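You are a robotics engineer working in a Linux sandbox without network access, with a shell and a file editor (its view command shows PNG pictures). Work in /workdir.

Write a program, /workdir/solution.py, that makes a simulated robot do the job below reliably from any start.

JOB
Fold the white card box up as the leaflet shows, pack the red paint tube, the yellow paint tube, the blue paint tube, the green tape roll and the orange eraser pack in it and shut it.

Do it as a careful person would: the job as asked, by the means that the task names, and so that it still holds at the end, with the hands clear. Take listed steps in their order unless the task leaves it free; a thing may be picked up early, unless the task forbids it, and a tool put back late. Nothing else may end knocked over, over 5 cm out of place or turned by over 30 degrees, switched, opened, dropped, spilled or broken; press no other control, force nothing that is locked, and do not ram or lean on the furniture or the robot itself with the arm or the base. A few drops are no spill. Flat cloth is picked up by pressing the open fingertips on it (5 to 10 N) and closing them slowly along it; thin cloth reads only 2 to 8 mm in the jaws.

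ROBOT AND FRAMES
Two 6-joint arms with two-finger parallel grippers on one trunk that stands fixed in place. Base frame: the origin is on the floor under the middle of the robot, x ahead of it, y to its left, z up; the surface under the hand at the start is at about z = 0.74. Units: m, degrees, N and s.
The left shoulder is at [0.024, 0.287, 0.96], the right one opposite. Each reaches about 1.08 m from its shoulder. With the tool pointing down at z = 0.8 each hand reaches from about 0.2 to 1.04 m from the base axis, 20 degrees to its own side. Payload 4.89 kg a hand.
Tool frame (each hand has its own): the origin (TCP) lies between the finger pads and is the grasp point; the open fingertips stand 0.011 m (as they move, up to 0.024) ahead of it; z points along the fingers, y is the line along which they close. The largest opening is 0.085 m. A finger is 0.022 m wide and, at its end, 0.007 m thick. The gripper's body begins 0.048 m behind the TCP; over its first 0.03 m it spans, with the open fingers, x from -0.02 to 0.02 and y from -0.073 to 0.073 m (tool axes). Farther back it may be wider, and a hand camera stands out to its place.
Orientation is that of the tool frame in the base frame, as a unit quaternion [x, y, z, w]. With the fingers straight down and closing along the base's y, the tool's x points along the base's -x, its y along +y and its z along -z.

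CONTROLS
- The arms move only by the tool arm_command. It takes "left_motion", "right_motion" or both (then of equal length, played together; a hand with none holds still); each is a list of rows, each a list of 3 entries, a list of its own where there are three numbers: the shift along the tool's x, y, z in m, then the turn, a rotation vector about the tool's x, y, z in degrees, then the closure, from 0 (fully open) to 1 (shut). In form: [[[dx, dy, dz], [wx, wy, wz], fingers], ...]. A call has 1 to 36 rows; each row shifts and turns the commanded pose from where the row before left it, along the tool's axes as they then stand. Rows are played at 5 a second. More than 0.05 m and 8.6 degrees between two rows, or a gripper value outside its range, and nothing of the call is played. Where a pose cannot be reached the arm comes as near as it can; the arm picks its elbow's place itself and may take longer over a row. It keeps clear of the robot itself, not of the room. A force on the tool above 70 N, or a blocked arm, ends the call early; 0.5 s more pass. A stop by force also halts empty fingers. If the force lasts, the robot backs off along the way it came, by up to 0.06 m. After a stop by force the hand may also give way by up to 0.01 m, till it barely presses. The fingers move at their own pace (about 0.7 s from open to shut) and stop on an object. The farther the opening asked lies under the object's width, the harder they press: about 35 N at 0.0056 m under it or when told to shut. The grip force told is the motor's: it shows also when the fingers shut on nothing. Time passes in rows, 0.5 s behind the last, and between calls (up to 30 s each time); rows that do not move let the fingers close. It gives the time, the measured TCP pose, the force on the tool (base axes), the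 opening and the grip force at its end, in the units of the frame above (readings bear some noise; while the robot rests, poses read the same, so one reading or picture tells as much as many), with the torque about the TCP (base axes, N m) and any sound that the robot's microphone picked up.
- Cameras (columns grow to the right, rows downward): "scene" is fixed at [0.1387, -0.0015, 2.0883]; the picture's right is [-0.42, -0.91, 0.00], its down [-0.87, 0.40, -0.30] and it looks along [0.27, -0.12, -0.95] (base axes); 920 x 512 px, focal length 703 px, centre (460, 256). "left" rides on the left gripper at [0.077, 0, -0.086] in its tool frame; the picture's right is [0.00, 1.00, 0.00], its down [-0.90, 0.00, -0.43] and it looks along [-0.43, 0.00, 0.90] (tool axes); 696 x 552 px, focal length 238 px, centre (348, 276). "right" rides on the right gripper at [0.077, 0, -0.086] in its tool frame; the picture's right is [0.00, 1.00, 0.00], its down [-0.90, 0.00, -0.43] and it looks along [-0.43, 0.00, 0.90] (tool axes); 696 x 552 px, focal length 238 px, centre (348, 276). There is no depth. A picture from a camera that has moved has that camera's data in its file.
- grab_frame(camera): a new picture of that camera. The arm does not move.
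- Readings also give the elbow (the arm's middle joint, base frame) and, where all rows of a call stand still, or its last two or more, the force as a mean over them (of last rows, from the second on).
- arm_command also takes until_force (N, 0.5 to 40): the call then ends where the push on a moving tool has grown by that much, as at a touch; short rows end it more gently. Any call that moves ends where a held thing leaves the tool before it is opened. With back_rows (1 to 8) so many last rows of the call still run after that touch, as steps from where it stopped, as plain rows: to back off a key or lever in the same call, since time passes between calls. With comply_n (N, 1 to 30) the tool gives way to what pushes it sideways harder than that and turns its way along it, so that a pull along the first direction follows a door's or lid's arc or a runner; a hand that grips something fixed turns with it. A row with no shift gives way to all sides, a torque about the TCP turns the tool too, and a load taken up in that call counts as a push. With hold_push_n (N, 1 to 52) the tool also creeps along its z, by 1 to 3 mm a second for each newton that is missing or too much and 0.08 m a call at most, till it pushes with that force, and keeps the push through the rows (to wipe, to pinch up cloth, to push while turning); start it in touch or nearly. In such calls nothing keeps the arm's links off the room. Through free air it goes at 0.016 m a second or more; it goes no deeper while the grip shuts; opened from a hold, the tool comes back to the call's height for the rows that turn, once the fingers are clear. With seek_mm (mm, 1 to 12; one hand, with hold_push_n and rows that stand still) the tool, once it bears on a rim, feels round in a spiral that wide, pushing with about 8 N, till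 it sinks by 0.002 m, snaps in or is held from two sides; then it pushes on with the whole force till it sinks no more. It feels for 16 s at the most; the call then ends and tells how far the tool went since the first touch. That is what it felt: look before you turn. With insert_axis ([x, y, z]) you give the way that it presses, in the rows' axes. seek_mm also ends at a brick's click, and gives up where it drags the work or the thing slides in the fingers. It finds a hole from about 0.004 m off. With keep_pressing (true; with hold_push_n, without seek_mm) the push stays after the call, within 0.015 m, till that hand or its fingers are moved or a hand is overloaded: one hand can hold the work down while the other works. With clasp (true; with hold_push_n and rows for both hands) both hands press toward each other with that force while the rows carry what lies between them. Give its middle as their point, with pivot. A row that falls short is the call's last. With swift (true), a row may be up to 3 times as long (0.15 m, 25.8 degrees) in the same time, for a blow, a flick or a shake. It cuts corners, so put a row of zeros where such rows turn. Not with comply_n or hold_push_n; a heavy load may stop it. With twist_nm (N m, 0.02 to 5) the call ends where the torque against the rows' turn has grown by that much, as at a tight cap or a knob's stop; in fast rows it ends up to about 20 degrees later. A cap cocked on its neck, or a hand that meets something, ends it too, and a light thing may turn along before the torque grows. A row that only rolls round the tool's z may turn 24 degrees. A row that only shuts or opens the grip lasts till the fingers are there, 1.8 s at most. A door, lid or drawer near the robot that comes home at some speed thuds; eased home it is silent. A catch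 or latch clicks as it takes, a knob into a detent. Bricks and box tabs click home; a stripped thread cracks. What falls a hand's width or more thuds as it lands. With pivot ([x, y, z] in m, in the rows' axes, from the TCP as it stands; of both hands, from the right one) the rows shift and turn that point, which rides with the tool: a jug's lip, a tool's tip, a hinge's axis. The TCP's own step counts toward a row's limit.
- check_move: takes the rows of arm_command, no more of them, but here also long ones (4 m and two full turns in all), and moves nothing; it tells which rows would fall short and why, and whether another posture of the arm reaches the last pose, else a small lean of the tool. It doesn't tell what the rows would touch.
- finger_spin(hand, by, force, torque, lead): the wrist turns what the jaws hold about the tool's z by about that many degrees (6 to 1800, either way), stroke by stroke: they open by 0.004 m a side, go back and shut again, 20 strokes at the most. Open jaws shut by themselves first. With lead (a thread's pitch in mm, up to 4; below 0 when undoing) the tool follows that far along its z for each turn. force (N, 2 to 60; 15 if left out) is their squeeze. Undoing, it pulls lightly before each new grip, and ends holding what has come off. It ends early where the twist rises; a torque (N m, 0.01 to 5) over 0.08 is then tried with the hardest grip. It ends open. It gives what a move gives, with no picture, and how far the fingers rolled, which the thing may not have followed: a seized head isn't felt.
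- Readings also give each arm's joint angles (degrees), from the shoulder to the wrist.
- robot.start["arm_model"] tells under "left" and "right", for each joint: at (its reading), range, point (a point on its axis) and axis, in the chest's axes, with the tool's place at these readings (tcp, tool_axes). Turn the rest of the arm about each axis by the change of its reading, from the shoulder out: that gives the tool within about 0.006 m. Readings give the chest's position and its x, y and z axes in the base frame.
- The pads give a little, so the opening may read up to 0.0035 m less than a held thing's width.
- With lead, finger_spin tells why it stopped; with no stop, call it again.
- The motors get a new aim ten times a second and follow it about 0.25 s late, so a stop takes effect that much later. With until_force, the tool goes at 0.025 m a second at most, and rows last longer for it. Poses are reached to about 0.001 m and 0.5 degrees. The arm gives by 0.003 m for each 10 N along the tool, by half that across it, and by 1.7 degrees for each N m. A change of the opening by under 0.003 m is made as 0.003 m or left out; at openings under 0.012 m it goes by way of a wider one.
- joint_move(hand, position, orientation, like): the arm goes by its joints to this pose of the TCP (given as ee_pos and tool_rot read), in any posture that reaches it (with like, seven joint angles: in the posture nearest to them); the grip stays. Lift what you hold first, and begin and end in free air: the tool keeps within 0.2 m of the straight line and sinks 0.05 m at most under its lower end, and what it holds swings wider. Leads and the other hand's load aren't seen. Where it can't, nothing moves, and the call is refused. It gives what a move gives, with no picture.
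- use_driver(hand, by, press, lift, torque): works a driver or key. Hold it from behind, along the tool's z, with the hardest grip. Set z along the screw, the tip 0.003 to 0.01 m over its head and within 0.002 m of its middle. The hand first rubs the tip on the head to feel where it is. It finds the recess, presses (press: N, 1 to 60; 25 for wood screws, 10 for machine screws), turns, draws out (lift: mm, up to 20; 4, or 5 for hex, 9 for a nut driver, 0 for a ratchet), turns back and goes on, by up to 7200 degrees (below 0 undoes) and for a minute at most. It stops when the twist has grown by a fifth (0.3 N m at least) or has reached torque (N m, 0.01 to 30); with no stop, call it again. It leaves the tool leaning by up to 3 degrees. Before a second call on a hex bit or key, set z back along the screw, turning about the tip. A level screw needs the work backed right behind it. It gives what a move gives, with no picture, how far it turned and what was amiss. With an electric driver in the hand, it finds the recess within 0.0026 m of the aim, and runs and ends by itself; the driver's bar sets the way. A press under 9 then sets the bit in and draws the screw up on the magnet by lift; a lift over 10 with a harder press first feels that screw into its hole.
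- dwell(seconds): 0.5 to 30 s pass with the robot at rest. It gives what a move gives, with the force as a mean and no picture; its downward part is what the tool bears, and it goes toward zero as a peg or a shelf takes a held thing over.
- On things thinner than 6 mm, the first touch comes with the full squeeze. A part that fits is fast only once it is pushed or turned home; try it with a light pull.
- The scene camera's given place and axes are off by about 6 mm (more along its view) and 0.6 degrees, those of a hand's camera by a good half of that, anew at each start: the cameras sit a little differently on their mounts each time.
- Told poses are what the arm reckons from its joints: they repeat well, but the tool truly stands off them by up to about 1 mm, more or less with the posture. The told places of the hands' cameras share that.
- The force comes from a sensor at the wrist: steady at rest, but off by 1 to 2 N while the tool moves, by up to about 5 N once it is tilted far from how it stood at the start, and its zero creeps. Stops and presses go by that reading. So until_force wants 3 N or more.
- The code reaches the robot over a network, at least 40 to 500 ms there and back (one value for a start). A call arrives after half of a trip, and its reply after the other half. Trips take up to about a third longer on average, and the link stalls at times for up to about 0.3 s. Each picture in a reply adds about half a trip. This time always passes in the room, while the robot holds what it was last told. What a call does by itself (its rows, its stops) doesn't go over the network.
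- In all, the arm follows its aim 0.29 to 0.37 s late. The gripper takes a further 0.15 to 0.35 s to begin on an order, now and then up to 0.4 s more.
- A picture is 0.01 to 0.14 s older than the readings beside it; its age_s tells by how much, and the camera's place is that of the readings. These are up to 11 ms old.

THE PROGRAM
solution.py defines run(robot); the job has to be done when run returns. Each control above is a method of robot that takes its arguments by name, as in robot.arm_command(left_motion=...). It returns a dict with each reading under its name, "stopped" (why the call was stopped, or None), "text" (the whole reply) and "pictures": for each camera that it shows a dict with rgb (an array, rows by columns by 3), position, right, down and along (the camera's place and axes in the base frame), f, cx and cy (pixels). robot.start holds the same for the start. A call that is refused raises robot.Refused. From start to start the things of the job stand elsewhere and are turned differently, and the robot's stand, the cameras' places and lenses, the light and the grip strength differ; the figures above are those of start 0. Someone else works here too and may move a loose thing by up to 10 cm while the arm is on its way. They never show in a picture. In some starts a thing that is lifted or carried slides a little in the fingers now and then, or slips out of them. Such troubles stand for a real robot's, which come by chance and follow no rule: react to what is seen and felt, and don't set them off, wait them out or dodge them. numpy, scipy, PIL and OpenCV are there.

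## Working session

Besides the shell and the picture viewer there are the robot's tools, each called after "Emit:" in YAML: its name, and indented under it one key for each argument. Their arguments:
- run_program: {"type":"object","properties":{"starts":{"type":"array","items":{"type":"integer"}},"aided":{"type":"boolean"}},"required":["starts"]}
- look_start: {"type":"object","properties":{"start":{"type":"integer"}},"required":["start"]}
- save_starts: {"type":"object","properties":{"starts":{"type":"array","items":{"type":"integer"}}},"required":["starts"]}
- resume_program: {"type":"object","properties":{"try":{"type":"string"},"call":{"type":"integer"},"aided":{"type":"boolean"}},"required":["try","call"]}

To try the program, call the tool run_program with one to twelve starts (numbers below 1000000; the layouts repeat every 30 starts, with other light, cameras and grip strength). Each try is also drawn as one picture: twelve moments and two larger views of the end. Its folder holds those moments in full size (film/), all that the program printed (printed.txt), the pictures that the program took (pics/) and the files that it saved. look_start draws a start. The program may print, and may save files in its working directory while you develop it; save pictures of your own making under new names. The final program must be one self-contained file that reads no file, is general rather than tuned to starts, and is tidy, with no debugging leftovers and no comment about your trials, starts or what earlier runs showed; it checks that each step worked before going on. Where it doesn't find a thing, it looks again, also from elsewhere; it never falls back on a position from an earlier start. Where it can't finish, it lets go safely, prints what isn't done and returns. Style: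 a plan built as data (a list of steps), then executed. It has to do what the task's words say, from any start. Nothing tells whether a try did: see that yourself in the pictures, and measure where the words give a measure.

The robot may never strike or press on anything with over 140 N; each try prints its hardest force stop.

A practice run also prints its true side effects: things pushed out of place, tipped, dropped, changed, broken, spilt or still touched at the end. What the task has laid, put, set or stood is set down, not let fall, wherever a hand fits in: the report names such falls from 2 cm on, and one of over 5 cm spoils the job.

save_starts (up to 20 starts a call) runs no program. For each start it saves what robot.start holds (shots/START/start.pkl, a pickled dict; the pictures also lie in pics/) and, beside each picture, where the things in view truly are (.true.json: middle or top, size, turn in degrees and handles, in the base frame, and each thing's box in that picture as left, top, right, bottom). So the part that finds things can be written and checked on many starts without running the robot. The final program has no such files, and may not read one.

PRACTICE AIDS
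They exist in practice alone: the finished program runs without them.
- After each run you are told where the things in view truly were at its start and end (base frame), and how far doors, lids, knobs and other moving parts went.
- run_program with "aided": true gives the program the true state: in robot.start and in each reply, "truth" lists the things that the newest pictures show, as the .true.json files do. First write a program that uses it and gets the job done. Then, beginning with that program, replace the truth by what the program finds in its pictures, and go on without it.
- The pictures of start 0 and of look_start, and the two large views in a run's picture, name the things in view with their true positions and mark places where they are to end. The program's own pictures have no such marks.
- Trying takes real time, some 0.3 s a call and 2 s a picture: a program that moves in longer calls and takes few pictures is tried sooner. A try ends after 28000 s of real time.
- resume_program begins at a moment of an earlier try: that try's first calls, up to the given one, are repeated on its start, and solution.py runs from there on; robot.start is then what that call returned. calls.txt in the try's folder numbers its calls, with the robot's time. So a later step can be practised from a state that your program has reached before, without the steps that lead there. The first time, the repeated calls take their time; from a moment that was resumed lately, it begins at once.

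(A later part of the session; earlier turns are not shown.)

```bash
cd /workdir && sed -n 420,669p src/c_job.py
```

```text
        arms.travel({hand: fold.corner(112, 20, 20)})
        arms.move({hand: [fold.on_panel(*point) for point in ((15, 90, 20), (35, 88, 20), (55, 86, 20), (62, 82, 20),
                                                              (70, 80, 20), (80, 80, 10), (90, 80, 10))]}, speed=40)
        note("front up", tip(hand)); note_box()  #DEV
        arc = [fold.corner(-2 - 6.1 * sin(a / 2) - 30 * sin(a) + HALF_CARD * cos(a),
                           45.3 + 6.1 * cos(a / 2) + 30 * cos(a) + HALF_CARD * sin(a)) for a in (15, 30, 45, 60, 72, 84)]
        arms.move({hand: arc}, speed=30, loaded=True)
        note("rolled", tip(hand)); note_box()  #DEV

        def jaws(inner, height, opening):
            """The inner pad stands this far inside the crease."""
            return way(fold.hinge - (inner - opening / 2) * fold.out + (height - HALF_CARD) * UP, fold.upright, opening)

        arms.move({hand: [jaws(29.1, 55.9, opening) for opening in np.linspace(0, 36, 10)]
                   + [jaws(29.1, 20, 36), jaws(28.5, 12, 30)]}, speed=30, loaded=True)
        note("straddled", tip(hand)); note_box()  #DEV
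        for opening, height in ((26, 12), (22, 13.5), (18, 15.5), (15, 17), (12, 18), (9, 18)):
            arms.move({hand: [jaws(opening - 1.5, height, opening)] * 3}, speed=30, loaded=True)
            note("closing", tip(hand)); note_box()  #DEV
        arms.move({hand: [jaws(5.75, 18, 5.5)] * 4 + [jaws(5.75, 7, 5.5)]}, speed=20, loaded=True)
        note("pushed", tip(hand)); note_box()  #DEV
        arms.move({hand: [jaws(13.5, 7, 21)] * 4 + [jaws(13.5, 62, 21), jaws(4, 62, 0)]}, speed=80, loaded=True)
        for height in (41, 38):
            arms.move({hand: [jaws(4, 52, 0), jaws(4, height, 0), jaws(4, height, 0)]}, speed=20, loaded=True)
            note("pressed", tip(hand)); note_box()  #DEV
            if arms.clicks >= 2:
                break
        self.rise([hand])
        require(arms.clicks, "the tabs did not click into their slots")
        self.rims["tray"] = TRAY_RIM

    def raise_back(self):
        """Lifts the lid by its far edge and stands it up together with the back wall."""
        arms = self.arms
        self.hold("left", (-20, -15, CARD), self.box.along(-1, 0), 35, self.box.along(0, 5),
                  lambda: way(self.box.at(70, 190, 150), upright(self.box.along(0, -1))))
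        back = Crease(self.box.at(-10, BACK_HINGE, HALF_CARD), self.box.along(0, 1), self.box.along(0, -1))
        self.rims.pop("lid", None)
        self.lift_edge("right", back, FLAP_HINGE + 36, (4, 7), 10)
        self.ceiling = 215
        for point in ((14, 201, 20), (20, 199, 25), (35, 197, 25), (50, 196, 25), (65, 195, 25), (80, 195, 20), (92, 195, 15), (104, 195, 10)):
            arms.move({"right": [back.on_panel(*point)]}, speed=80, loaded=True)
            note(point, tip("right")); note_box()  #DEV
        arms.wait(6)
        arms.move({"right": [back.on_panel(*point) for point in ((92, 195, 15), (80, 195, 20), (65, 195, 25), (52, 200, 25),
                                                                 (50, 235, 20))]}, speed=80, loaded=True)
        note("back"); note_box()  #DEV

    def on_flap(self, hand, angle, beyond, opening, bend=0.0):
        """Jaws astride the flap, with their tips `beyond` its crease, while the lid stands at `angle`."""
        box, outward = self.box, own_side(hand)
        outward = box.along(np.sign(box.along(1, 0) @ outward), 0)
        up = box.along(0, cos(angle + bend), sin(angle + bend))
        crease = box.at(0, BACK_HINGE + FLAP_HINGE * cos(angle), HALF_CARD + FLAP_HINGE * sin(angle))
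        return way(crease + beyond * up, aim(-cos(20) * up - sin(20) * outward, outward), opening)

    def take_lid(self, hand, beyond):
        """Pinches the raised lid at its top, from wide open so that its slope need not be known well."""
        arms = self.arms
        self.overlook(hand)
        self.fly({hand: self.on_flap(hand, LID_AT_REST, 60, 70)})
        arms.move({hand: [self.on_flap(hand, LID_AT_REST, 10, opening) for opening in (70, 55, 40, 25, 25)]
                   + [self.on_flap(hand, LID_AT_REST, beyond, 25)] + [self.on_flap(hand, LID_AT_REST, beyond, 0)] * 5}, speed=80)
        note("taken", tip(hand)); note_box()  #DEV
        require(arms.width(hand) > 1, "the lid is not between the fingers")

    def fold_wing(self, side):
        """One hand holds the lid upright while the other one sweeps a wing round onto its inside."""
        arms, hand = self.arms, "right" if side > 0 else "left"
        holder = other(hand)
        self.take_lid(holder, -14)
        swing = [self.on_flap(holder, angle, -14, 0) for angle in np.linspace(LID_AT_REST, 90, 6)]
        arms.move({holder: swing}, speed=100, loaded=True)
        note("upright", tip(holder)); note_box()  #DEV

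        def pushing(a, gap=0.0):
            flat, inward = self.box.along(side, 0), self.box.along(0, -1)
            behind = HALF_CARD + HALF_TIP * abs(cos(a)) + FINGER * abs(sin(a)) + gap
            return way(self.box.at(side * 92.3, BACK_HINGE, 132) + 24 * (cos(a) * flat + sin(a) * inward)
                       - behind * (cos(a) * inward - sin(a) * flat), aim(-UP - 0.27 * flat + 0.22 * cos(a) * inward, inward))

        self.fly({hand: pushing(0, 12)})
        for part in np.linspace(0, 172, 21)[1:].reshape(4, 5):
            arms.move({hand: [pushing(a) for a in part]}, speed=50, loaded=True)
            note(part[-1], tip(hand), tip(holder)); note_box()  #DEV
        pushed = arms.steady_force(hand, 6)
        arms.move({hand: [pushing(a) for a in np.linspace(172, 70, 7)[1:]] + [pushing(70, 15)]}, speed=80, loaded=True)
        resistance = (pushed - arms.steady_force(hand)) @ self.box.along(0, -1)
        note("resistance", round(resistance, 1)); note_box()  #DEV
        self.fly({hand: self.aside(hand)})
        arms.move({holder: swing[::-1] + [self.on_flap(holder, LID_AT_REST, -14, 25)] * 4
                   + [self.on_flap(holder, LID_AT_REST, 60, 25)]}, speed=100, loaded=True)
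        note("released"); note_box()  #DEV
        require(resistance > 1.2, "the wing slipped off the finger")

    def fold_flap(self):
        """Pinches the flap and twists it over, only so far that it will later spring against the front wall."""
        arms = self.arms
        self.take_lid("right", 10)
        twist = [self.on_flap("right", np.interp(bend, (0, 100), (LID_AT_REST, 48)), 10, 0, bend) for bend in np.linspace(0, 103, 13)]
        for part in (twist[:5], twist[5:9], twist[9:]):
            arms.move({"right": part}, speed=60, loaded=True)
            note("twist", tip("right")); note_box()  #DEV
        arms.wait(6)
        require(arms.width("right") > 1, "the flap slipped out")
        arms.move({"right": twist[:6:-1] + [self.on_flap("right", 51, 10, 25, 60)] * 4 + [self.on_flap("right", 51, 60, 25, 60)]},
                  speed=80, loaded=True)
        note("released"); note_box()  #DEV

    # ----- packing

    def hand_for(self, point):
        return "left" if point[1] > self.box.origin[1] else "right"

    def grasp_yaw(self, hand, name):
        """The camera's heading for a grasp: along the thing, or for a round one with most room for the fingers."""
        place, thing = self.places[name], THINGS[name]
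        home = heading(SHOULDER[hand] - place.origin)
        if thing.symmetry:
            return min((place.yaw, place.yaw + 180), key=lambda yaw: abs(wrap(yaw - home)))
        others = np.vstack([self.box.world(TRAY_RIM[:, :3] * (0.9, 0.9, 0))]
                           + [footprint(THINGS[key], at) for key, at in self.places.items() if key != name])

        def room(yaw):
            fingers = Frame(place.origin, yaw).world([(0, -40, 0), (0, 40, 0)])
            return min(60, np.linalg.norm(others[:, None] - fingers, axis=2).min()) - abs(yaw - home) / 100

        return max(home + np.arange(-90, 90, 15), key=room)

    def pick(self, hand, name):
        """Takes a thing up, looking at it on the way down, and tells the heading that it is held at."""
        arms, thing = self.arms, THINGS[name]
        opening = thing.width + 20

        def over(height, opening=opening):
            return way(self.places[name].origin + height * UP, upright(level(self.grasp_yaw(hand, name))), opening)

        self.fly({hand: over(120), other(hand): self.aside(other(hand))})
        for height in (120, 58):
            arms.travel({hand: over(height)})
            seen = find_thing([self.look(hand)], thing, self.places[name].origin, height)
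            note_thing(name, seen, height)  #DEV
            require(seen, f"the {name} is not where it was")
            self.places[name] = seen
        yaw = self.grasp_yaw(hand, name)
        arms.move({hand: [over(56)]}, speed=120)
        if arms.attempt({hand: [over(4.5)]}, until_force=5):
            arms.move({hand: [shifted(arms.here(hand), 4 * UP)]})
        grasp = arms.here(hand)._replace(opening=thing.grip - 5)
        arms.move({hand: [grasp] * 6})
        note("gripped", tip(hand), arms.state[hand + "_finger_force"]); note_thing(name, seen)  #DEV
        self.carrying = hand
        require(-3.5 < arms.width(hand) - thing.grip < 8, f"the {name} is not between the fingers")
        clear = 14 * unit(seen.origin - self.box.at(0, 50)) if "front" in self.rims else 0 * UP
        stop = arms.attempt({hand: [shifted(grasp, clear + 2 * UP), shifted(grasp, clear + 65 * UP)]}, speed=100)
        note("lifted", tip(hand), stop); note_thing(name, seen)  #DEV
        require(not stop, f"the {name} slipped out")
        return yaw

    def put(self, hand, name, place, floor=0.0):
        """Sets the held thing down by feel with its length along the place's x, lets go and looks at it."""
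        arms, thing = self.arms, THINGS[name]
        axes = min((upright(place.along(s, 0)) for s in (1, -1)), key=lambda axes: abs(roll(hand, place.origin, axes)))

        def over(height, opening=thing.grip - 5):
            return way(place.origin + (floor + height) * UP, axes, opening)

        stop = arms.attempt({hand: arms.route(hand, over(70))}, speed=160)
        note("carried", tip(hand), stop); note_thing(name, place)  #DEV
        require(not stop and arms.width(hand) > thing.grip - 3.5, f"the {name} slipped out")
        arms.attempt({hand: [over(3)]}, until_force=5)
        note("down", tip(hand), arms.state["stopped"]); note_thing(name, place)  #DEV
        require(arms.tip(hand)[2] < TABLE + floor + 30, f"the {name} landed on a wall")
        released = arms.here(hand)._replace(opening=arms.width(hand) + 7)
        arms.move({hand: [released] * 5 + [shifted(released, 30 * UP)]}, speed=60)
        self.carrying = None
        arms.move({hand: [over(120, released.opening)]})
        seen = find_thing([self.look(hand)], thing, place.origin, 40)
        note_thing(name, seen, "put")  #DEV
        require(seen, f"the {name} is not where it was put")
        self.places[name] = seen

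    def pack(self, name):
        if name not in self.places:
            self.find_things(key for key in THINGS if key not in self.packed)
        hand = self.hand_for(self.places[name].origin)
        self.pick(hand, name)
        x, y, turned = THINGS[name].slot
        self.put(hand, name, Frame(self.box.at(x, y), self.box.yaw + turned), CARD)
        x, y, _ = self.box.local(self.places.pop(name).origin)
        require(abs(x) < 75 and abs(y) < 45, f"the {name} is not in the box")
        self.packed.append(name)

    # ----- shutting

    def ridge(self, ajar, bend, radius, opening=50.0, push=0.0):
        """Open fingers astride the flap's crease: the near one on the flap, the far one on the lid."""
        box = self.box
        down = vec(-cos(ajar - bend), sin(ajar - bend))
        point = (vec(BACK_HINGE + push - LID_LENGTH * cos(ajar), 46.3 + LID_LENGTH * sin(ajar)) + radius * down
                 + HALF_CARD * vec(down[1], -down[0]))
        lean = np.degrees(np.arcsin((radius * sin(bend) + HALF_CARD * (1 - cos(bend))) / 50)) - ajar if radius > 0 else 0
        return self.near_finger(*point, lean, opening)

    def near_finger(self, y, z, lean, opening=50.0):
        across = self.box.along(1, 0)
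        return way(self.box.at(0, y, z), turn(across, lean) @ upright(across), opening, (0, opening / 2))

    def shut(self):
        """Pushes the lid over, bends the flap in between two fingers and presses it down inside the front wall."""
        self.overlook("right")
        self.hold("left", (-88, -67, WALL_TOP), self.box.along(-1, 0), 35, self.box.along(0, 0),
                  lambda: way(self.box.at(0, 0, 170), upright(self.box.along(1, 0))))
        arms, box = self.arms, self.box
        back = Crease(box.at(0, BACK_HINGE, HALF_CARD), box.along(0, 1), box.along(1, 0))
        lid = Crease(box.at(0, BACK_HINGE, 46.3), box.along(0, 1), box.along(1, 0))

        def behind(angle, lean=35, gap=0.0):
            flank = max(angle, 90 - lean)
            return back.corner(174 * cos(angle) - 18 * cos(flank) + gap, 174 * sin(angle) - 18 * sin(flank), lean)

        def backstop(x, y, z):
            away = unit(box.along(-1, 0.8))
            return touch(box.at(x, y, z), leaning(away, 35, -away), box.along(0, -1))

        self.fly({"right": behind(45, 35, 20)})
        arms.move({"right": [behind(a, np.interp(a, (45, 90), (35, 20))) for a in range(50, 91, 10)]
                   + [lid.on_panel(a, np.interp(a, (120, 155), (108, 118)), np.interp(a, (90, 135), (20, 0)))
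                      for a in (100, 112, 124, 135, 145, 155)]}, speed=80, loaded=True)
        note("lid over", tip("right")); note_box()  #DEV
        arms.move({"right": [self.ridge(27, 58, -1, opening) for opening in (*np.linspace(0, 50, 8), 50, 50)]
                   + [self.ridge(27, 58, 23)]}, speed=40, loaded=True)
        note("astride", tip("right")); note_box()  #DEV
        holder = arms.aimed["left"]
        arms.move({"left": [shifted(holder, 17 * UP), shifted(holder, 32 * UP + box.along(-37, 0))]}, speed=60, loaded=True)
        self.holding = None
        arms.move({"left": [backstop(-140, 0, 70), backstop(-130, 90, 70), backstop(-15, 90, 32)]})
        arms.move({"left": [backstop(-15, 70.5, 32)]}, speed=30)
        note("backstop", tip("left")); note_box()  #DEV
        arms.move({"right": [self.ridge(ajar, bend, radius, push=push) for ajar, bend, radius, push in (
            (25, 85, 23, 3), (23, 103, 22, 5), (20, 106, 22, 5), (16, 104, 22, 5), (12, 101, 19, 4))]}, speed=30)
        note("in", tip("right")); note_box()  #DEV
        arms.move({"right": [self.ridge(8.5, 97, 13, push=1), self.near_finger(-63.5, 52, -1), self.near_finger(-63.5, 52, -5),
                             self.near_finger(-63.5, 51.5, -6)]}, speed=30, loaded=True)
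        arms.wait(6)
        note("pressed", tip("right")); note_box()  #DEV
        arms.move({"right": [shifted(arms.aimed["right"], 25 * UP)]}, speed=20, loaded=True)
        arms.move({"left": [backstop(-15, 90, 32)]}, speed=30)
        self.rise()
        note("clear"); note_box()  #DEV
```

```bash
cd /workdir && cat src/d_plan.py src/z_dev.py src/build.py dev/lg.sh; cat src/b_sight.py
```

```text
# -------------------------------------------------------------------------------------------- plan

Step = namedtuple("Step", "what action arguments", defaults=[()])

PLAN = [
    Step("find the blank", Job.find_blank),
    *[Step(f"set up the {hand} camera", Job.calibrate, (hand,)) for hand in HANDS],
    Step("clear the way for folding", Job.clear_way),
    Step("stand the first side up", Job.raise_side, (0,)),
    Step("make room for the other folds", Job.shift_blank),
    Step("stand the second side up", Job.raise_side, (1,)),
    *[Step(f"fold the {which} side's {where} ear in", Job.fold_ear, (order, end))
      for order, which in ((1, "second"), (0, "first")) for end, where in ((1, "back"), (-1, "front"))],
    Step("fold and lock the front wall", Job.fold_front),
    Step("square the tray up", Job.square_up),
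    Step("stand the back wall and the lid up", Job.raise_back),
    Step("fold the lid's left wing", Job.fold_wing, (-1,)),
    Step("fold the lid's right wing", Job.fold_wing, (1,)),
    Step("fold the lid's flap", Job.fold_flap),
    *[Step(f"pack the {name}", Job.pack, (name,)) for name in THINGS],
    Step("shut the lid", Job.shut),
]


TRIES = 4


def carry_out(job, step):
    """Does a step, and after a setback lets go and does it again. Tells whether it is done."""
    for _ in range(TRIES):
        try:
            step.action(job, *step.arguments)
            return True
        except (Setback, job.robot.Refused) as setback:
            print(f"{step.what}: {setback}")
            note("FAILED", setback)  #DEV
            job.places.clear()
            job.let_go()
            if DEV.get("once"): return False  #DEV
    return False


def run(robot):
    robot = Spy(robot)  #DEV
    job = Job(robot)
    for number, step in enumerate(PLAN):
        if not begin(job, number, step): continue  #DEV
        if not carry_out(job, step):
            print("Not done:", "; ".join(step.what for step in PLAN[number:]))
            return


# ---- development only
import pickle, base64
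np.set_printoptions(precision=1, suppress=True, linewidth=200)
DEV = {"job": None, "truth": {}, "seen": [], "n": 0, "t": 0, "last": None, "resume": None, "states": {}, "fit": "", "score": 0}
LOG = open("log.txt", "w", buffering=1)
class Spy:
    def __init__(s, robot):
        s.r = robot; s.start = robot.start; s.eat(robot.start)
    def eat(s, rep):
        DEV["seen"] = [t["name"] for t in rep.get("truth") or []]
        DEV["truth"].update({t["name"]: t for t in rep.get("truth") or []}); DEV["t"] = rep.get("time", DEV["t"])
        txt = rep.get("text") or ""
        extra = " ".join(l for l in txt.split("\n") if any(k in l for k in ("heard", "short by")))[:200]
        if rep.get("stopped") or extra: note("!!", (rep.get("stopped") or "")[:150], extra)
        return rep
    def __getattr__(s, k):
        f = getattr(s.r, k)
        if k == "Refused": return f
        def g(**kw):
            DEV["n"] += 1
            return s.eat(f(**kw))
        return g
def note(*a): print(f"[{DEV['n']}]", *a, file=LOG)
def _f(v): return "(" + " ".join(f"{x:.1f}" for x in v) + ")"
def _tf(t): return Frame([t["centre"][0] * 1000, t["centre"][1] * 1000, TABLE], t["yaw"])
def tip(h):
    J = DEV["job"]; a = J.arms
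    return f"{h[0]} tip{_f(J.box.local(a.tip(h)))} e{_f(J.box.R.T @ (a.pose(h)[0] - a.aimed[h].place))} F{_f(J.box.R.T @ a.force(h))} w{a.width(h):.1f}"
def note_box():
    J = DEV["job"]; t = DEV["truth"].get("white card box")
    if not t or "white card box" not in DEV["seen"] and not DEV["seen"]: return print("      box", _f([*J.box.origin[:2], J.box.yaw]), file=LOG)
    b = _tf(t)
    print("      true", _f([*J.box.local(b.origin)[:2], wrap(b.yaw - J.box.yaw)]) if "white card box" in DEV["seen"] else "?", "tilt%s" % t["tilt"] if t["tilt"] else "", " ".join(
        "".join(w[0] for w in n[15:].split()) + "=%.0f" % DEV["truth"][n]["now"] for n in sorted(DEV["seen"])
        if "now" in DEV["truth"][n] and n.startswith("white") and abs(DEV["truth"][n]["now"]) > 0.5), file=LOG)
def note_thing(name, place, tag=""):
    t = DEV["truth"].get(name) if name in DEV["seen"] else None; sym = THINGS[name].symmetry
    e = "" if not (t and place) else _f([*place.local(_tf(t).origin)[:2], wrap((t["yaw"] - place.yaw) * 360 / sym) * sym / 360 if sym else 0]) + f" z{t['foot_top_z'][0]*1000-740:.0f} tilt{t['tilt']}"
    print("      ", name[:3], tag, place and _f([*place.origin[:2], place.yaw]), "%.2f" % DEV["score"], "true", e, file=LOG)
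def begin(J, k, step):
    if k == 0: DEV["first"] = resume(J)
    if k < DEV["first"] or DEV["last"] and k >= DEV["last"]: return False
    print(f"== {k} {step.what} @call {DEV['n']} t={DEV['t']:.0f}", file=LOG)
    d = {a: b for a, b in J.__dict__.items() if a not in ("robot", "arms")}
    enc = lambda v: ("F", v.origin, v.yaw) if isinstance(v, Frame) else {a: enc(b) for a, b in v.items()} if isinstance(v, dict) else v
    DEV["states"].setdefault(k, pickle.dumps((DEV["n"], enc(d), {h: tuple(w) for h, w in J.arms.aimed.items()})))
    pickle.dump(DEV["states"], open("states.pkl", "wb"))
    return True
def resume(J):
    if not DEV["resume"]: return 0
    k, blob = DEV["resume"]; DEV["n"], d, aimed = pickle.loads(base64.b64decode(blob))
    dec = lambda v: Frame(*v[1:]) if isinstance(v, tuple) and v and isinstance(v[0], str) and v[0] == "F" else {a: dec(b) for a, b in v.items()} if isinstance(v, dict) else v
    J.__dict__.update(dec(d)); J.arms.aimed = {h: Way(*w) for h, w in aimed.items()}
    return k
"""build.py [final] [last=K] [from=RUNPREFIX:K]  -> /workdir/solution.py"""
import sys,glob,pickle,base64,re
a=dict(x.split('=') if '=' in x else (x,1) for x in sys.argv[1:])
s=''.join(open(f'/workdir/src/{n}.py').read() for n in ('a_core','b_sight','c_job','d_plan'))
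if 'final' in a:
    s=''.join(l for l in s.splitlines(True) if not l.rstrip().endswith('#DEV'))
    assert 'DEV' not in s and not re.search(r'\bnote(_\w+)?\(',s)
else:
    s+=open('/workdir/src/z_dev.py').read()
    if 'last' in a: s+=f'DEV["last"]={a["last"]}\n'
    if 'once' in a: s+='DEV["once"]=1\n'
    if 'from' in a:
        r,k=a['from'].split(':'); d=glob.glob(f'/workdir/runs/{r}*')[0]; blob=pickle.load(open(d+'/states.pkl','rb'))[int(k)]
        s+=f'DEV["resume"]=({k},{base64.b64encode(blob)!r})\n'; print('resume',d.split('/')[-1],'call',pickle.loads(blob)[0])
open('/workdir/solution.py','w').write(s); compile(s,'solution.py','exec')
#!/bin/bash
# lg.sh RUN [from-step [to-step]]
f=$(ls /workdir/runs/$1*/log.txt | head -1)
awk -v a=${2:-0} -v b=${3:-99} '/^== /{k=$2} k>=a&&k<=b' $f | cut -c1-170 | if [ "${2:-0}" -ge 12 ]; then sed 's/[lr][bf]e=[89]. \?//g; s/[lr]s=9. \?//g; s/fw=.. //; s/iw=9. //; s/ wt=8.//'; else cat; fi


# ------------------------------------------------------------------------------------------ shapes

TABLE = 740.0
CARD = 3.0
WALL_TOP = 48.3
FRONT_MIDDLE = -66.0


def rim(corners, low=0.0, high=CARD, step=5.0):
    """Points along an edge of the box's right half (card to the left of the way) and their mirror
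    images: x, y, the heights of the edge's foot and top, and the outward normal."""
    rows = []
    for a, b in zip(np.array(corners, float), np.array(corners[1:], float)):
        length, (dx, dy) = np.linalg.norm(b - a), unit(b - a)
        count = max(int((length - 4) / step), 1)
        rows += [(*(a + (b - a) * (2 + (length - 4) * (i + 0.5) / count) / length), low, high, dy, -dx)
                 for i in range(count)]
    return np.vstack([rows, np.array(rows) * (-1, 1, 1, 1, -1, 1)])


def mirrored(corners):
    return np.array([(x, y, 0) for x, y in corners] + [(-x, y, 0) for x, y in corners[::-1]], float)


def oblong(x0, x1, y0, y1):
    return np.array([(x0, y0, 0), (x1, y0, 0), (x1, y1, 0), (x0, y1, 0)], float)


FRONT_RIM = np.vstack([rim([(0, -164.3), (35, -164.3)]), rim([(37, -167.5), (69, -167.5)]),
                       rim([(71, -164.3), (91, -164.3), (93, -128)])])
SIDE_RIM = np.vstack([rim([(99.5, -124.5), (130, -124.5), (139.5, -105), (139.5, -67)]),
                      rim([(141.5, -66), (141.5, 66)]), rim([(139.5, 67), (139.5, 98), (130, 118), (108, 118)])])
LID_RIM = np.vstack([rim([(129, 160), (129, 221), (93, 235.5)]), rim([(87, 242.5), (76, 278), (0, 278)])])
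TRAY_RIM = np.vstack([rim([(0, -70.5), (92, -70.5)], 1.5, WALL_TOP), rim([(96, -60), (96, 62)], 1.5, 46.5)])
FLAT_RIMS = {"front": FRONT_RIM, "lid": LID_RIM, 1: SIDE_RIM[SIDE_RIM[:, 0] > 0], -1: SIDE_RIM[SIDE_RIM[:, 0] < 0]}
RIMS = {"blank": np.vstack(list(FLAT_RIMS.values())), "walls": TRAY_RIM}  #DEV
BLANK = mirrored([(92, -168), (96, -125), (140, -125), (142, 110), (129, 160), (129, 221), (90, 240), (76, 278)])
OPEN_BOX = mirrored([(98, -72), (98, 120), (129, 160), (129, 221), (90, 240), (76, 278)])


def patch(x0, x1, y0, y1, height, step=1.5):
    x, y = np.meshgrid(np.arange(x0, x1 + 0.1, step), np.arange(y0, y1 + 0.1, step))
    return np.column_stack([x.ravel(), y.ravel(), np.full(x.size, height)])


def ring(inner, outer, height):
    points = patch(-outer, outer, -outer, outer, height)
    radius = np.linalg.norm(points[:, :2], axis=1)
    return points[(radius >= inner) & (radius <= outer)]


def tube_looks(colour):
    """A tube is a wedge that shows a black cap and a white label in a coloured frame."""
    flanks = [(x, side * (10.5 - 0.055 * x + d), 5 if x < -8 else 11)
              for x in range(-36, 21, 2) for side in (-1, 1) for d in (-1, 0, 1)]
    frame = np.vstack([flanks, patch(-37.5, -36, -12, 12, 5), patch(19.5, 21, -7.5, 7.5, 17)])
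    label = np.vstack([patch(-30, -9, -5, 5, 11), patch(-7, 14, -5, 5, 17)])
    return [[(colour, frame), ("not " + colour, label), ("not table", label), ("dark", patch(33, 42, -4.5, 4.5, 11)),
             ("ground", patch(-40, 40, 20, 26, 4)), ("ground", patch(-40, 40, -26, -20, 4)),
             ("ground", patch(-56, -50, -18, 18, 4))]]


def eraser_looks():
    """The pack is orange, or white with glare and then told by its size on the bare table."""
    top = patch(-24, 24, -17, 17, 18)
    sides = [patch(*limits, 18) for limits in ((-24, 24, 20, 32), (-24, 24, -32, -20), (27, 39, -17, 17), (-39, -27, -17, 17))]
    return [[("orange", top), ("ground", ring(38, 46, 4))] + [("not orange", side) for side in sides],
            [("pale", top), ("not green", top)] + [("table", side) for side in sides]]


def tape_looks():
    return [[("green", ring(15, 22, 18)), ("not green", np.vstack([ring(0, 10, 18), ring(26, 32, 18)]))]]


# `least` is the lowest score that counts as seen, `grip` the width under the jaws and `slot` the
# thing's place in the box: x, y and the turn of its length.
Thing = namedtuple("Thing", "looks least symmetry length width grip slot")
THINGS = {
    "red paint tube": Thing(tube_looks("red"), 0.1, 360, 87, 29, 22, (-60, 0, 90)),
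    "yellow paint tube": Thing(tube_looks("yellow"), 0.1, 360, 87, 29, 22, (-29, 0, 90)),
    "blue paint tube": Thing(tube_looks("blue"), 0.1, 360, 87, 29, 22, (60, 0, 90)),
    "green tape roll": Thing(tape_looks(), 0.3, 0, 48, 48, 48, (15.5, 33, 0)),
    "orange eraser pack": Thing(eraser_looks(), 0.25, 180, 50, 36, 36, (15.5, -25, 0)),
}


def footprint(thing, place, margin=0.0):
    return place.world(oblong(-1, 1, -1, 1) * (thing.length / 2 + margin, thing.width / 2 + margin, 0))


# ------------------------------------------------------------------------------------------- sight

SHUT_FINGER = np.array([(-8, 20), (18, 20), (33, 35), (38, 68), (78, 77), (205, 134), (335, 210), (400, 300),
                        (0, 300), (0, 170), (0, 170), (0, 150), (-8, 70)])
OPEN_FINGER = np.array([(82, 36), (118, 36), (142, 52), (182, 96), (240, 114), (285, 128), (355, 202), (400, 300),
                        (0, 300), (0, 170), (85, 170), (108, 150), (78, 84)])


def ramp(values, low, high):
    return np.clip((values - low) / (high - low), 0, 1)


def table_tint(rgb):
    """The commonest greyish green of a picture, as logarithms of red and of blue over green."""
    colour = cv2.blur(rgb.astype(np.float32), (5, 5)).reshape(-1, 3) + 4
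    colour = colour[(colour[:, 1] > 80) & (colour[:, 1] < 200)]
    counts, reds, blues = np.histogram2d(*np.log(colour[:, ::2] / colour[:, 1:2]).T, 34, [(-0.3, 0.04), (-0.4, -0.06)])
    i, j = np.unravel_index(cv2.GaussianBlur(counts, (0, 0), 1.5).argmax(), counts.shape)
    return vec(reds[i:i + 2].mean(), blues[j:j + 2].mean())


class View:
    """A hand camera's picture, turned into maps of how much each pixel looks like this or that."""

    def __init__(self, picture, opening, tint, mount):
        self.told = 1000 * np.array(picture["position"]), np.column_stack([picture[k] for k in ("right", "down", "along")])
        self.focal, self.centre, self.mount = picture["f"], vec(picture["cx"], picture["cy"]) - 0.5, mount
        self.seen = self._clear_of_fingers(picture["rgb"].shape[:2], opening)
        colour = (cv2.GaussianBlur(picture["rgb"].astype(np.float32), (0, 0), 0.6) + 4) / np.exp([tint[0], 0, tint[1]])
        red, blue = np.log(colour[..., 0] / colour[..., 1]), np.log(colour[..., 2] / colour[..., 1])
        cloth = (np.hypot(red, blue) < 0.05) & (colour[..., 1] > 70) & (self.seen > 0)
        colour /= np.median(colour[cloth]) if cloth.sum() > 3000 else np.percentile(colour[self.seen > 0], 75) / 1.65
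        light = colour.mean(axis=2)
        strength, hue = np.hypot(red - 0.11, blue - 0.12), np.degrees(np.arctan2(blue - 0.12, red - 0.11))

        def tinted(middle, spread, faint, full):
            return ramp(strength, faint, full) * ramp(abs(wrap(hue - middle)), spread + 12, spread) * ramp(light, 0.3, 0.45)

        layers = {"card": np.maximum(light - 1, 0) + 4.5 * np.maximum(light - colour[..., 1], 0),
                  "dark": ramp(light, 1.25, 0.6), "red": tinted(0, 22, 0.06, 0.25), "yellow": tinted(-88, 15, 0.06, 0.22),
                  "blue": tinted(105, 35, 0.08, 0.22), "green": tinted(-131, 15, 0.28, 0.42),
                  "orange": tinted(-42, 24, 0.1, 0.3) * ramp(light, 0.7, 0.9)}
        layers["table"] = (ramp(cv2.blur(red + blue, (3, 3)), 0.19, 0.12) * ramp(np.hypot(red, blue), 0.24, 0.14)
                           * ramp(light, 0.35, 0.5) * ramp(light, 1.75, 1.55))
        layers["white"] = ramp(light, 1.2, 1.45) * ramp(strength, 0.3, 0.18) * (1 - layers["table"])
        layers["ground"] = np.minimum(layers["table"] + ramp(strength, 0.2, 0.12) * ramp(light, 0.6, 0.9), 1)
        layers["pale"] = np.maximum(layers["white"], layers["orange"])
        self.layers = {name: layer.astype(np.float32) for name, layer in layers.items()}

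    def _clear_of_fingers(self, shape, opening):
        mask = np.ones(shape, np.float32)
        outline = SHUT_FINGER + (OPEN_FINGER - SHUT_FINGER) * opening / FULL_OPENING
        for side in (-1, 1):
            cv2.fillPoly(mask, [np.int32(self.centre + outline * (side, 1))], 0)
        return mask

    def camera(self):
        place, axes = self.told
        return place + axes @ self.mount[3:], axes @ Rotation.from_rotvec(self.mount[:3], degrees=True).as_matrix()

    def pixels(self, points):
        place, axes = self.camera()
        local = (points - place) @ axes
        return self.centre + self.focal * local[..., :2] / np.maximum(local[..., 2:], 1e-3)

    def read(self, layer, points):
        """A map's values where a grid of points shows, and whether they show at all."""
        pixels = np.clip(self.pixels(points), -9, 9999).astype(np.float32)
        values, seen = (cv2.remap(image, pixels, None, cv2.INTER_LINEAR)
                        for image in (self.layers[layer.replace("not ", "")], self.seen))
        return (1 - values if layer.startswith("not ") else values), seen > 0.99


def chart(views, layer, grid, unseen):
    """A map over a grid of points, from all views; the nearer view counts for more."""
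    total, weights = np.full(grid.shape[:2], unseen * 1e-6), np.full(grid.shape[:2], 1e-6)
    for view in views:
        values, seen = view.read(layer, grid)
        weight = seen * (400 / np.linalg.norm(grid - view.camera()[0], axis=2)) ** 6
        total, weights = total + weight * values, weights + weight
    return (total / weights).astype(np.float32)


def grid_round(middle, reach, step, height=0.0):
    cells = np.round(np.broadcast_to(reach, 2) / step)
    x, y = np.meshgrid(*(middle[i] + step * np.arange(-cells[i], cells[i] + 1) for i in (0, 1)), indexing="ij")
    return np.dstack([x, y, np.full_like(x, TABLE + height)])


def search(views, parts, middle, reach, step, yaws, unseen=0.3):
    """The best match near `middle` of a shape whose parts each should show on one map, and its score."""
    margin = int(max(np.linalg.norm(points[:, :2], axis=1).max() for _, points in parts) / step) + 1
    places = grid_round(middle, reach, step)
    wide = (np.array(places.shape[:2]) // 2 + margin) * step
    charts = {key: chart(views, key[0], grid_round(middle, wide, step, key[1]), unseen)
              for key in {(layer, height) for layer, points in parts for height in points[:, 2]}}

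    def mean_over(layer, points, yaw):
        total, cells = 0.0, np.round(points @ turn(UP, yaw)[:2].T / step).astype(int) + margin
        for height in set(points[:, 2]):
            stencil = np.zeros((2 * margin + 1,) * 2, np.float32)
            np.add.at(stencil, tuple(cells[points[:, 2] == height].T), 1 / len(points))
            total = total + cv2.matchTemplate(charts[layer, height], stencil, cv2.TM_CCORR)
        return total

    best = 0.0, None
    for yaw in yaws:
        score = np.prod([mean_over(*part, yaw) for part in parts], axis=0)
        if score.max() > best[0]:
            best = float(score.max()), Frame(places[np.unravel_index(score.argmax(), score.shape)], yaw)
    return best


def find_thing(views, thing, middle, reach):
    """Where a thing lies, or None."""
    found = [(thing.least, None)]
    for parts in thing.looks:
        _, rough = search(views, parts, middle, reach, 3.0, range(0, thing.symmetry or 1, 10))
        if rough:
            yaws = rough.yaw + np.arange(-10, 11, 2) if thing.symmetry else [0]
            found.append(search(views, parts, rough.origin, 6, 1.0, yaws))
    DEV["score"] = max([0] + [match[0] for match in found[1:]])  #DEV
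    return max(found, key=lambda match: match[0])[1]


def rim_points(view, rims, box):
    """The rims in the base frame: their foot where the camera sees the outer face, else their top."""
    outward = np.column_stack([rims[:, 4:], np.zeros(len(rims))])
    facing = np.sum((box.local(view.camera()[0])[:2] - rims[:, :2]) * rims[:, 4:], axis=1) > 0
    return np.column_stack([rims[:, :2], np.where(facing, rims[:, 2], rims[:, 3])]), outward


def find_edges(view, rims, box, reach):
    """Where the card ends near each rim point: the points, their normals and the pixels found."""
    points, outward = rim_points(view, rims, box)
    offsets = np.arange(-reach - 4, reach + 4.1, 0.5)
    lines = box.world(points[:, None] + offsets[:, None] * outward[:, None])
    (card, seen), (table, _), (white, _) = (view.read(layer, lines) for layer in ("card", "table", "white"))
    card = cv2.GaussianBlur(np.minimum(card, 1.5) + 0.6 * (1 - table), (0, 0), 1.2, sigmaY=0.01)
    inside, outside = np.s_[:, :-16], np.s_[:, 16:]
    border = (table[outside] > 0.6) & (table[inside] < 0.5) | (white[inside] > 0.8) & (card[outside] < 1.1)
    fall = (card[:, 6:-10] - card[:, 10:-6]) * border * seen[inside] * seen[outside]
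    weights = np.maximum(fall - 0.6 * fall.max(axis=1, keepdims=True), 0)
    weights *= abs(np.arange(fall.shape[1]) - fall.argmax(axis=1)[:, None]) < 5
    good = fall.max(axis=1) > 0.2
    shift = (weights[good] @ offsets[8:-8]) / weights[good].sum(axis=1)
    return points[good], outward[good], view.pixels(box.world(points[good] + shift[:, None] * outward[good]))


def edge_errors(view, box, edges):
    """How far each edge that was found lies outside its rim, in mm."""
    points, outward, pixels = edges
    place, axes = view.camera()
    rays = np.column_stack([(pixels - view.centre) / view.focal, np.ones(len(pixels))]) @ axes.T
    hits = place + rays * ((TABLE + points[:, 2:] - place[2]) / rays[:, 2:])
    return np.sum((box.local(hits) - points) * outward, axis=1)


# How firmly the fit holds to zero the edges' common outward shift and a camera's turn and shift.
STIFFNESS = vec(1, 4, 4, 8, 0.4, 0.4, 0.2)


def fit_box(views, rims, box, mount=None):
    """The box's place that fits the edges near a rough one, or None. A `mount` is corrected with it."""
    def placed(values):
        if mount is not None:
            mount[:] = values[4:]
        return Frame(vec(*values[:2], TABLE), values[2])

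    def errors(values):
        box = placed(values)
        return np.concatenate([edge_errors(view, box, found) - values[3] for view, found in zip(views, edges)]
                              + [values[3:] * STIFFNESS[:len(values) - 3]])

    values = np.r_[box.origin[:2], box.yaw, 0, [] if mount is None else mount]
    for reach in (12, 6, 3):
        edges = [find_edges(view, rims, placed(values), reach) for view in views]
        values = least_squares(errors, values, loss="cauchy", f_scale=reach / 4).x
    box = placed(values)
    held, bare = [], []
    for view, found in zip(views, edges):
        points, outward, _ = (part[abs(edge_errors(view, box, found) - values[3]) < 1.5] for part in found)
        held.append(np.column_stack([outward[:, :2], np.cross(points, outward)[:, 2] / 100]))
        points, outward = rim_points(view, rims, box)
        table, seen = view.read("table", box.world(points - 8 * outward)[None])
        bare += list(table[seen] > 0.5)
    held = np.vstack(held)
    DEV["fit"] = "n%d/%d eig%.0f bare%.2f bloat%.2f rms%.2f" % (len(held), len(bare), np.linalg.eigvalsh(held.T @ held)[0], np.mean(bare + [0]), values[3], 1.48 * np.median(abs(errors(values))))  #DEV
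    return box if np.linalg.eigvalsh(held.T @ held)[0] > 3 and np.mean(bare) < 0.12 else None


def find_box(views, rims, middle, reach, yaws):
    """Where the box is, looked for far round `middle`, or None."""
    parts = []
    for some, card in ((rims[rims[:, 3] == CARD], "white"), (rims[rims[:, 3] > CARD], "not table")):
        parts += [(layer, np.vstack([np.c_[some[:, :2] + side * d * some[:, 4:], some[:, 3]] for d in (4, 8, 12)]))
                  for layer, side in ((card, -1), ("table", 1)) if len(some)]
    _, rough = search(views, parts, middle, reach, 4.0, yaws, 0.5)
    DEV["rough"] = _, rough  #DEV
    return rough and fit_box(views, rims, rough)


def stamp(mask, grid, outline):
    """Marks a polygon of base-frame points on a mask that lies over `grid`."""
    cells = (outline[:, :2] - grid[0, 0, :2]) / (grid[1, 0, 0] - grid[0, 0, 0])
    cv2.fillPoly(mask, [np.int32(np.round(cells[:, ::-1]))], 1)


def find_room(views, box):
    """The near right and far left corners of the stretch of table that bears only the blank and small things."""
    grid = grid_round(box.origin, 650, 4.0)
    free = np.max([values * seen for values, seen in (view.read("table", grid) for view in views)], axis=0)
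    blank = np.zeros(free.shape, np.uint8)
    stamp(blank, grid, box.world(BLANK))
    taken = (cv2.blur(free, (3, 3)) < 0.5) & (cv2.dilate(blank, np.ones((7, 7))) == 0)
    _, labels, stats, _ = cv2.connectedComponentsWithStats(taken.astype(np.uint8))
    taken &= stats[labels, cv2.CC_STAT_AREA] * 16 > 7000
    middle = len(grid) // 2
    runs = np.column_stack([taken[:, middle::-1].argmax(axis=1), taken[:, middle:].argmax(axis=1)])
    near, far = np.minimum.accumulate(runs[middle::-1]), np.minimum.accumulate(runs[middle:])
    spans = np.minimum(near[:, None], far[None])
    areas = spans.sum(axis=2) * np.add.outer(range(len(near)), range(len(far))) ** 2
    i, j = np.unravel_index(areas.argmax(), areas.shape)
    limits = middle + np.array([[-i, 1 - spans[i, j, 0]], [j, spans[i, j, 1] - 1]])
    DEV["taken"] = taken, limits  #DEV
    return grid[limits[:, 0], limits[:, 1], :2]
```

```bash
cd /workdir && dev/lg.sh 049 12; ls runs | tail -8; ls runs/049*/ runs/049*/film; ls pics start0/pics
```

```text
== 12 square the tray up @call 115 t=254
[119] sight n136/142 eig31 bare0.00 bloat0.12 rms0.49
      true (-1.1 0.6 0.3) 
[122] pinch r tip(-0.2 -66.2 29.4) e(-0.3 -0.2 -0.5) F(0.8 0.0 -0.4) w9.5
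[126] sight n136/141 eig30 bare0.00 bloat-0.09 rms0.35
      true (-1.3 0.7 0.1) 
== 13 stand the back wall and the lid up @call 126 t=274
[129] sight n80/83 eig12 bare0.00 bloat0.52 rms0.48
      true (0.9 -0.5 0.4) 
[132] hold left l tip(-10.9 -15.0 8.9) e(0.4 0.1 11.3) F(0.3 -4.7 33.5) w0.0
[134] sight n78/84 eig11 bare0.00 bloat0.68 rms0.51
      true (0.4 -0.9 0.3) 
[136] feel 3.5 r tip(-9.7 289.2 0.4) e(0.2 3.4 0.9) F(-0.9 11.8 -0.2) w0.0
[136] hinge [-10.   68.9   1.5]
[137] first r tip(-9.3 284.4 36.5) e(0.8 5.0 3.2) F(0.2 16.9 2.2) w0.0
      true (0.4 -0.9 0.3)  bw=2
[138] (14, 201, 20) r tip(-9.2 280.3 48.0) e(0.8 5.4 3.2) F(-0.4 15.1 2.9) w0.0
      true (0.4 -0.9 0.3)  bw=2 lf=4
[139] (20, 199, 25) r tip(-9.4 271.5 67.4) e(0.6 4.8 4.0) F(-0.9 14.3 5.6) w0.0
      true (0.4 -0.9 0.3)  lf=6
[140] (35, 197, 25) r tip(-9.1 242.8 110.2) e(0.8 1.6 1.6) F(0.8 5.9 2.5) w0.0
      true (0.4 -0.9 0.3)  bw=1 lf=6
[141] (50, 196, 25) r tip(-9.3 205.7 146.2) e(0.5 -0.3 0.2) F(0.2 0.5 -0.4) w0.0
      true (0.4 -0.9 0.3) 
[142] (65, 195, 25) r tip(-9.4 162.1 173.0) e(0.4 -0.6 0.1) F(-0.4 0.5 -0.6) w0.0
      true (0.4 -0.9 0.3) 
[143] (80, 195, 20) r tip(-9.3 113.6 190.1) e(0.6 -0.9 0.5) F(0.3 0.7 -0.2) w0.0
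      true (0.4 -0.9 0.3) 
[144] (92, 195, 15) r tip(-9.0 73.7 193.2) e(0.9 -0.5 -0.4) F(0.4 0.3 0.1) w0.0
      true (0.4 -0.9 0.3) 
[145] (104, 195, 10) r tip(-9.1 33.3 189.0) e(0.9 -0.7 -0.2) F(0.6 0.3 0.1) w0.0
      true (0.4 -0.9 0.3) 
[147] back
      true (0.4 -0.9 0.3) 
== 14 fold the lid's left wing @call 147 t=312
[151] sight n80/80 eig15 bare0.00 bloat0.74 rms0.32
      true (0.2 0.5 0.5) 
[153] taken r tip(-0.6 160.2 132.4) e(-0.4 -0.0 0.6) F(-0.2 0.1 0.4) w0.0
      true (0.2 0.5 0.5)  l=14 lf=1 
[153] FAILED the lid is not between the fingers
042_start9
043_start8
044_start8
045_start8
046_start8
047_start8
048_start8
049_start8
runs/049_start8/:
calls.txt
film
film.png
log.txt
pics
printed.txt
solution.py
states.pkl

runs/049_start8/film:
00_187s.png
01_198s.png
02_211s.png
03_222s.png
04_236s.png
05_250s.png
06_250s.png
07_265s.png
08_280s.png
09_294s.png
10_312s.png
11_327s.png
pics:
items.png
leaf.png
m.png
o.png
ov0.png
ov1.png

start0/pics:
000_left.json
000_left.png
000_right.json
000_right.png
000_scene.json
000_scene.png
```

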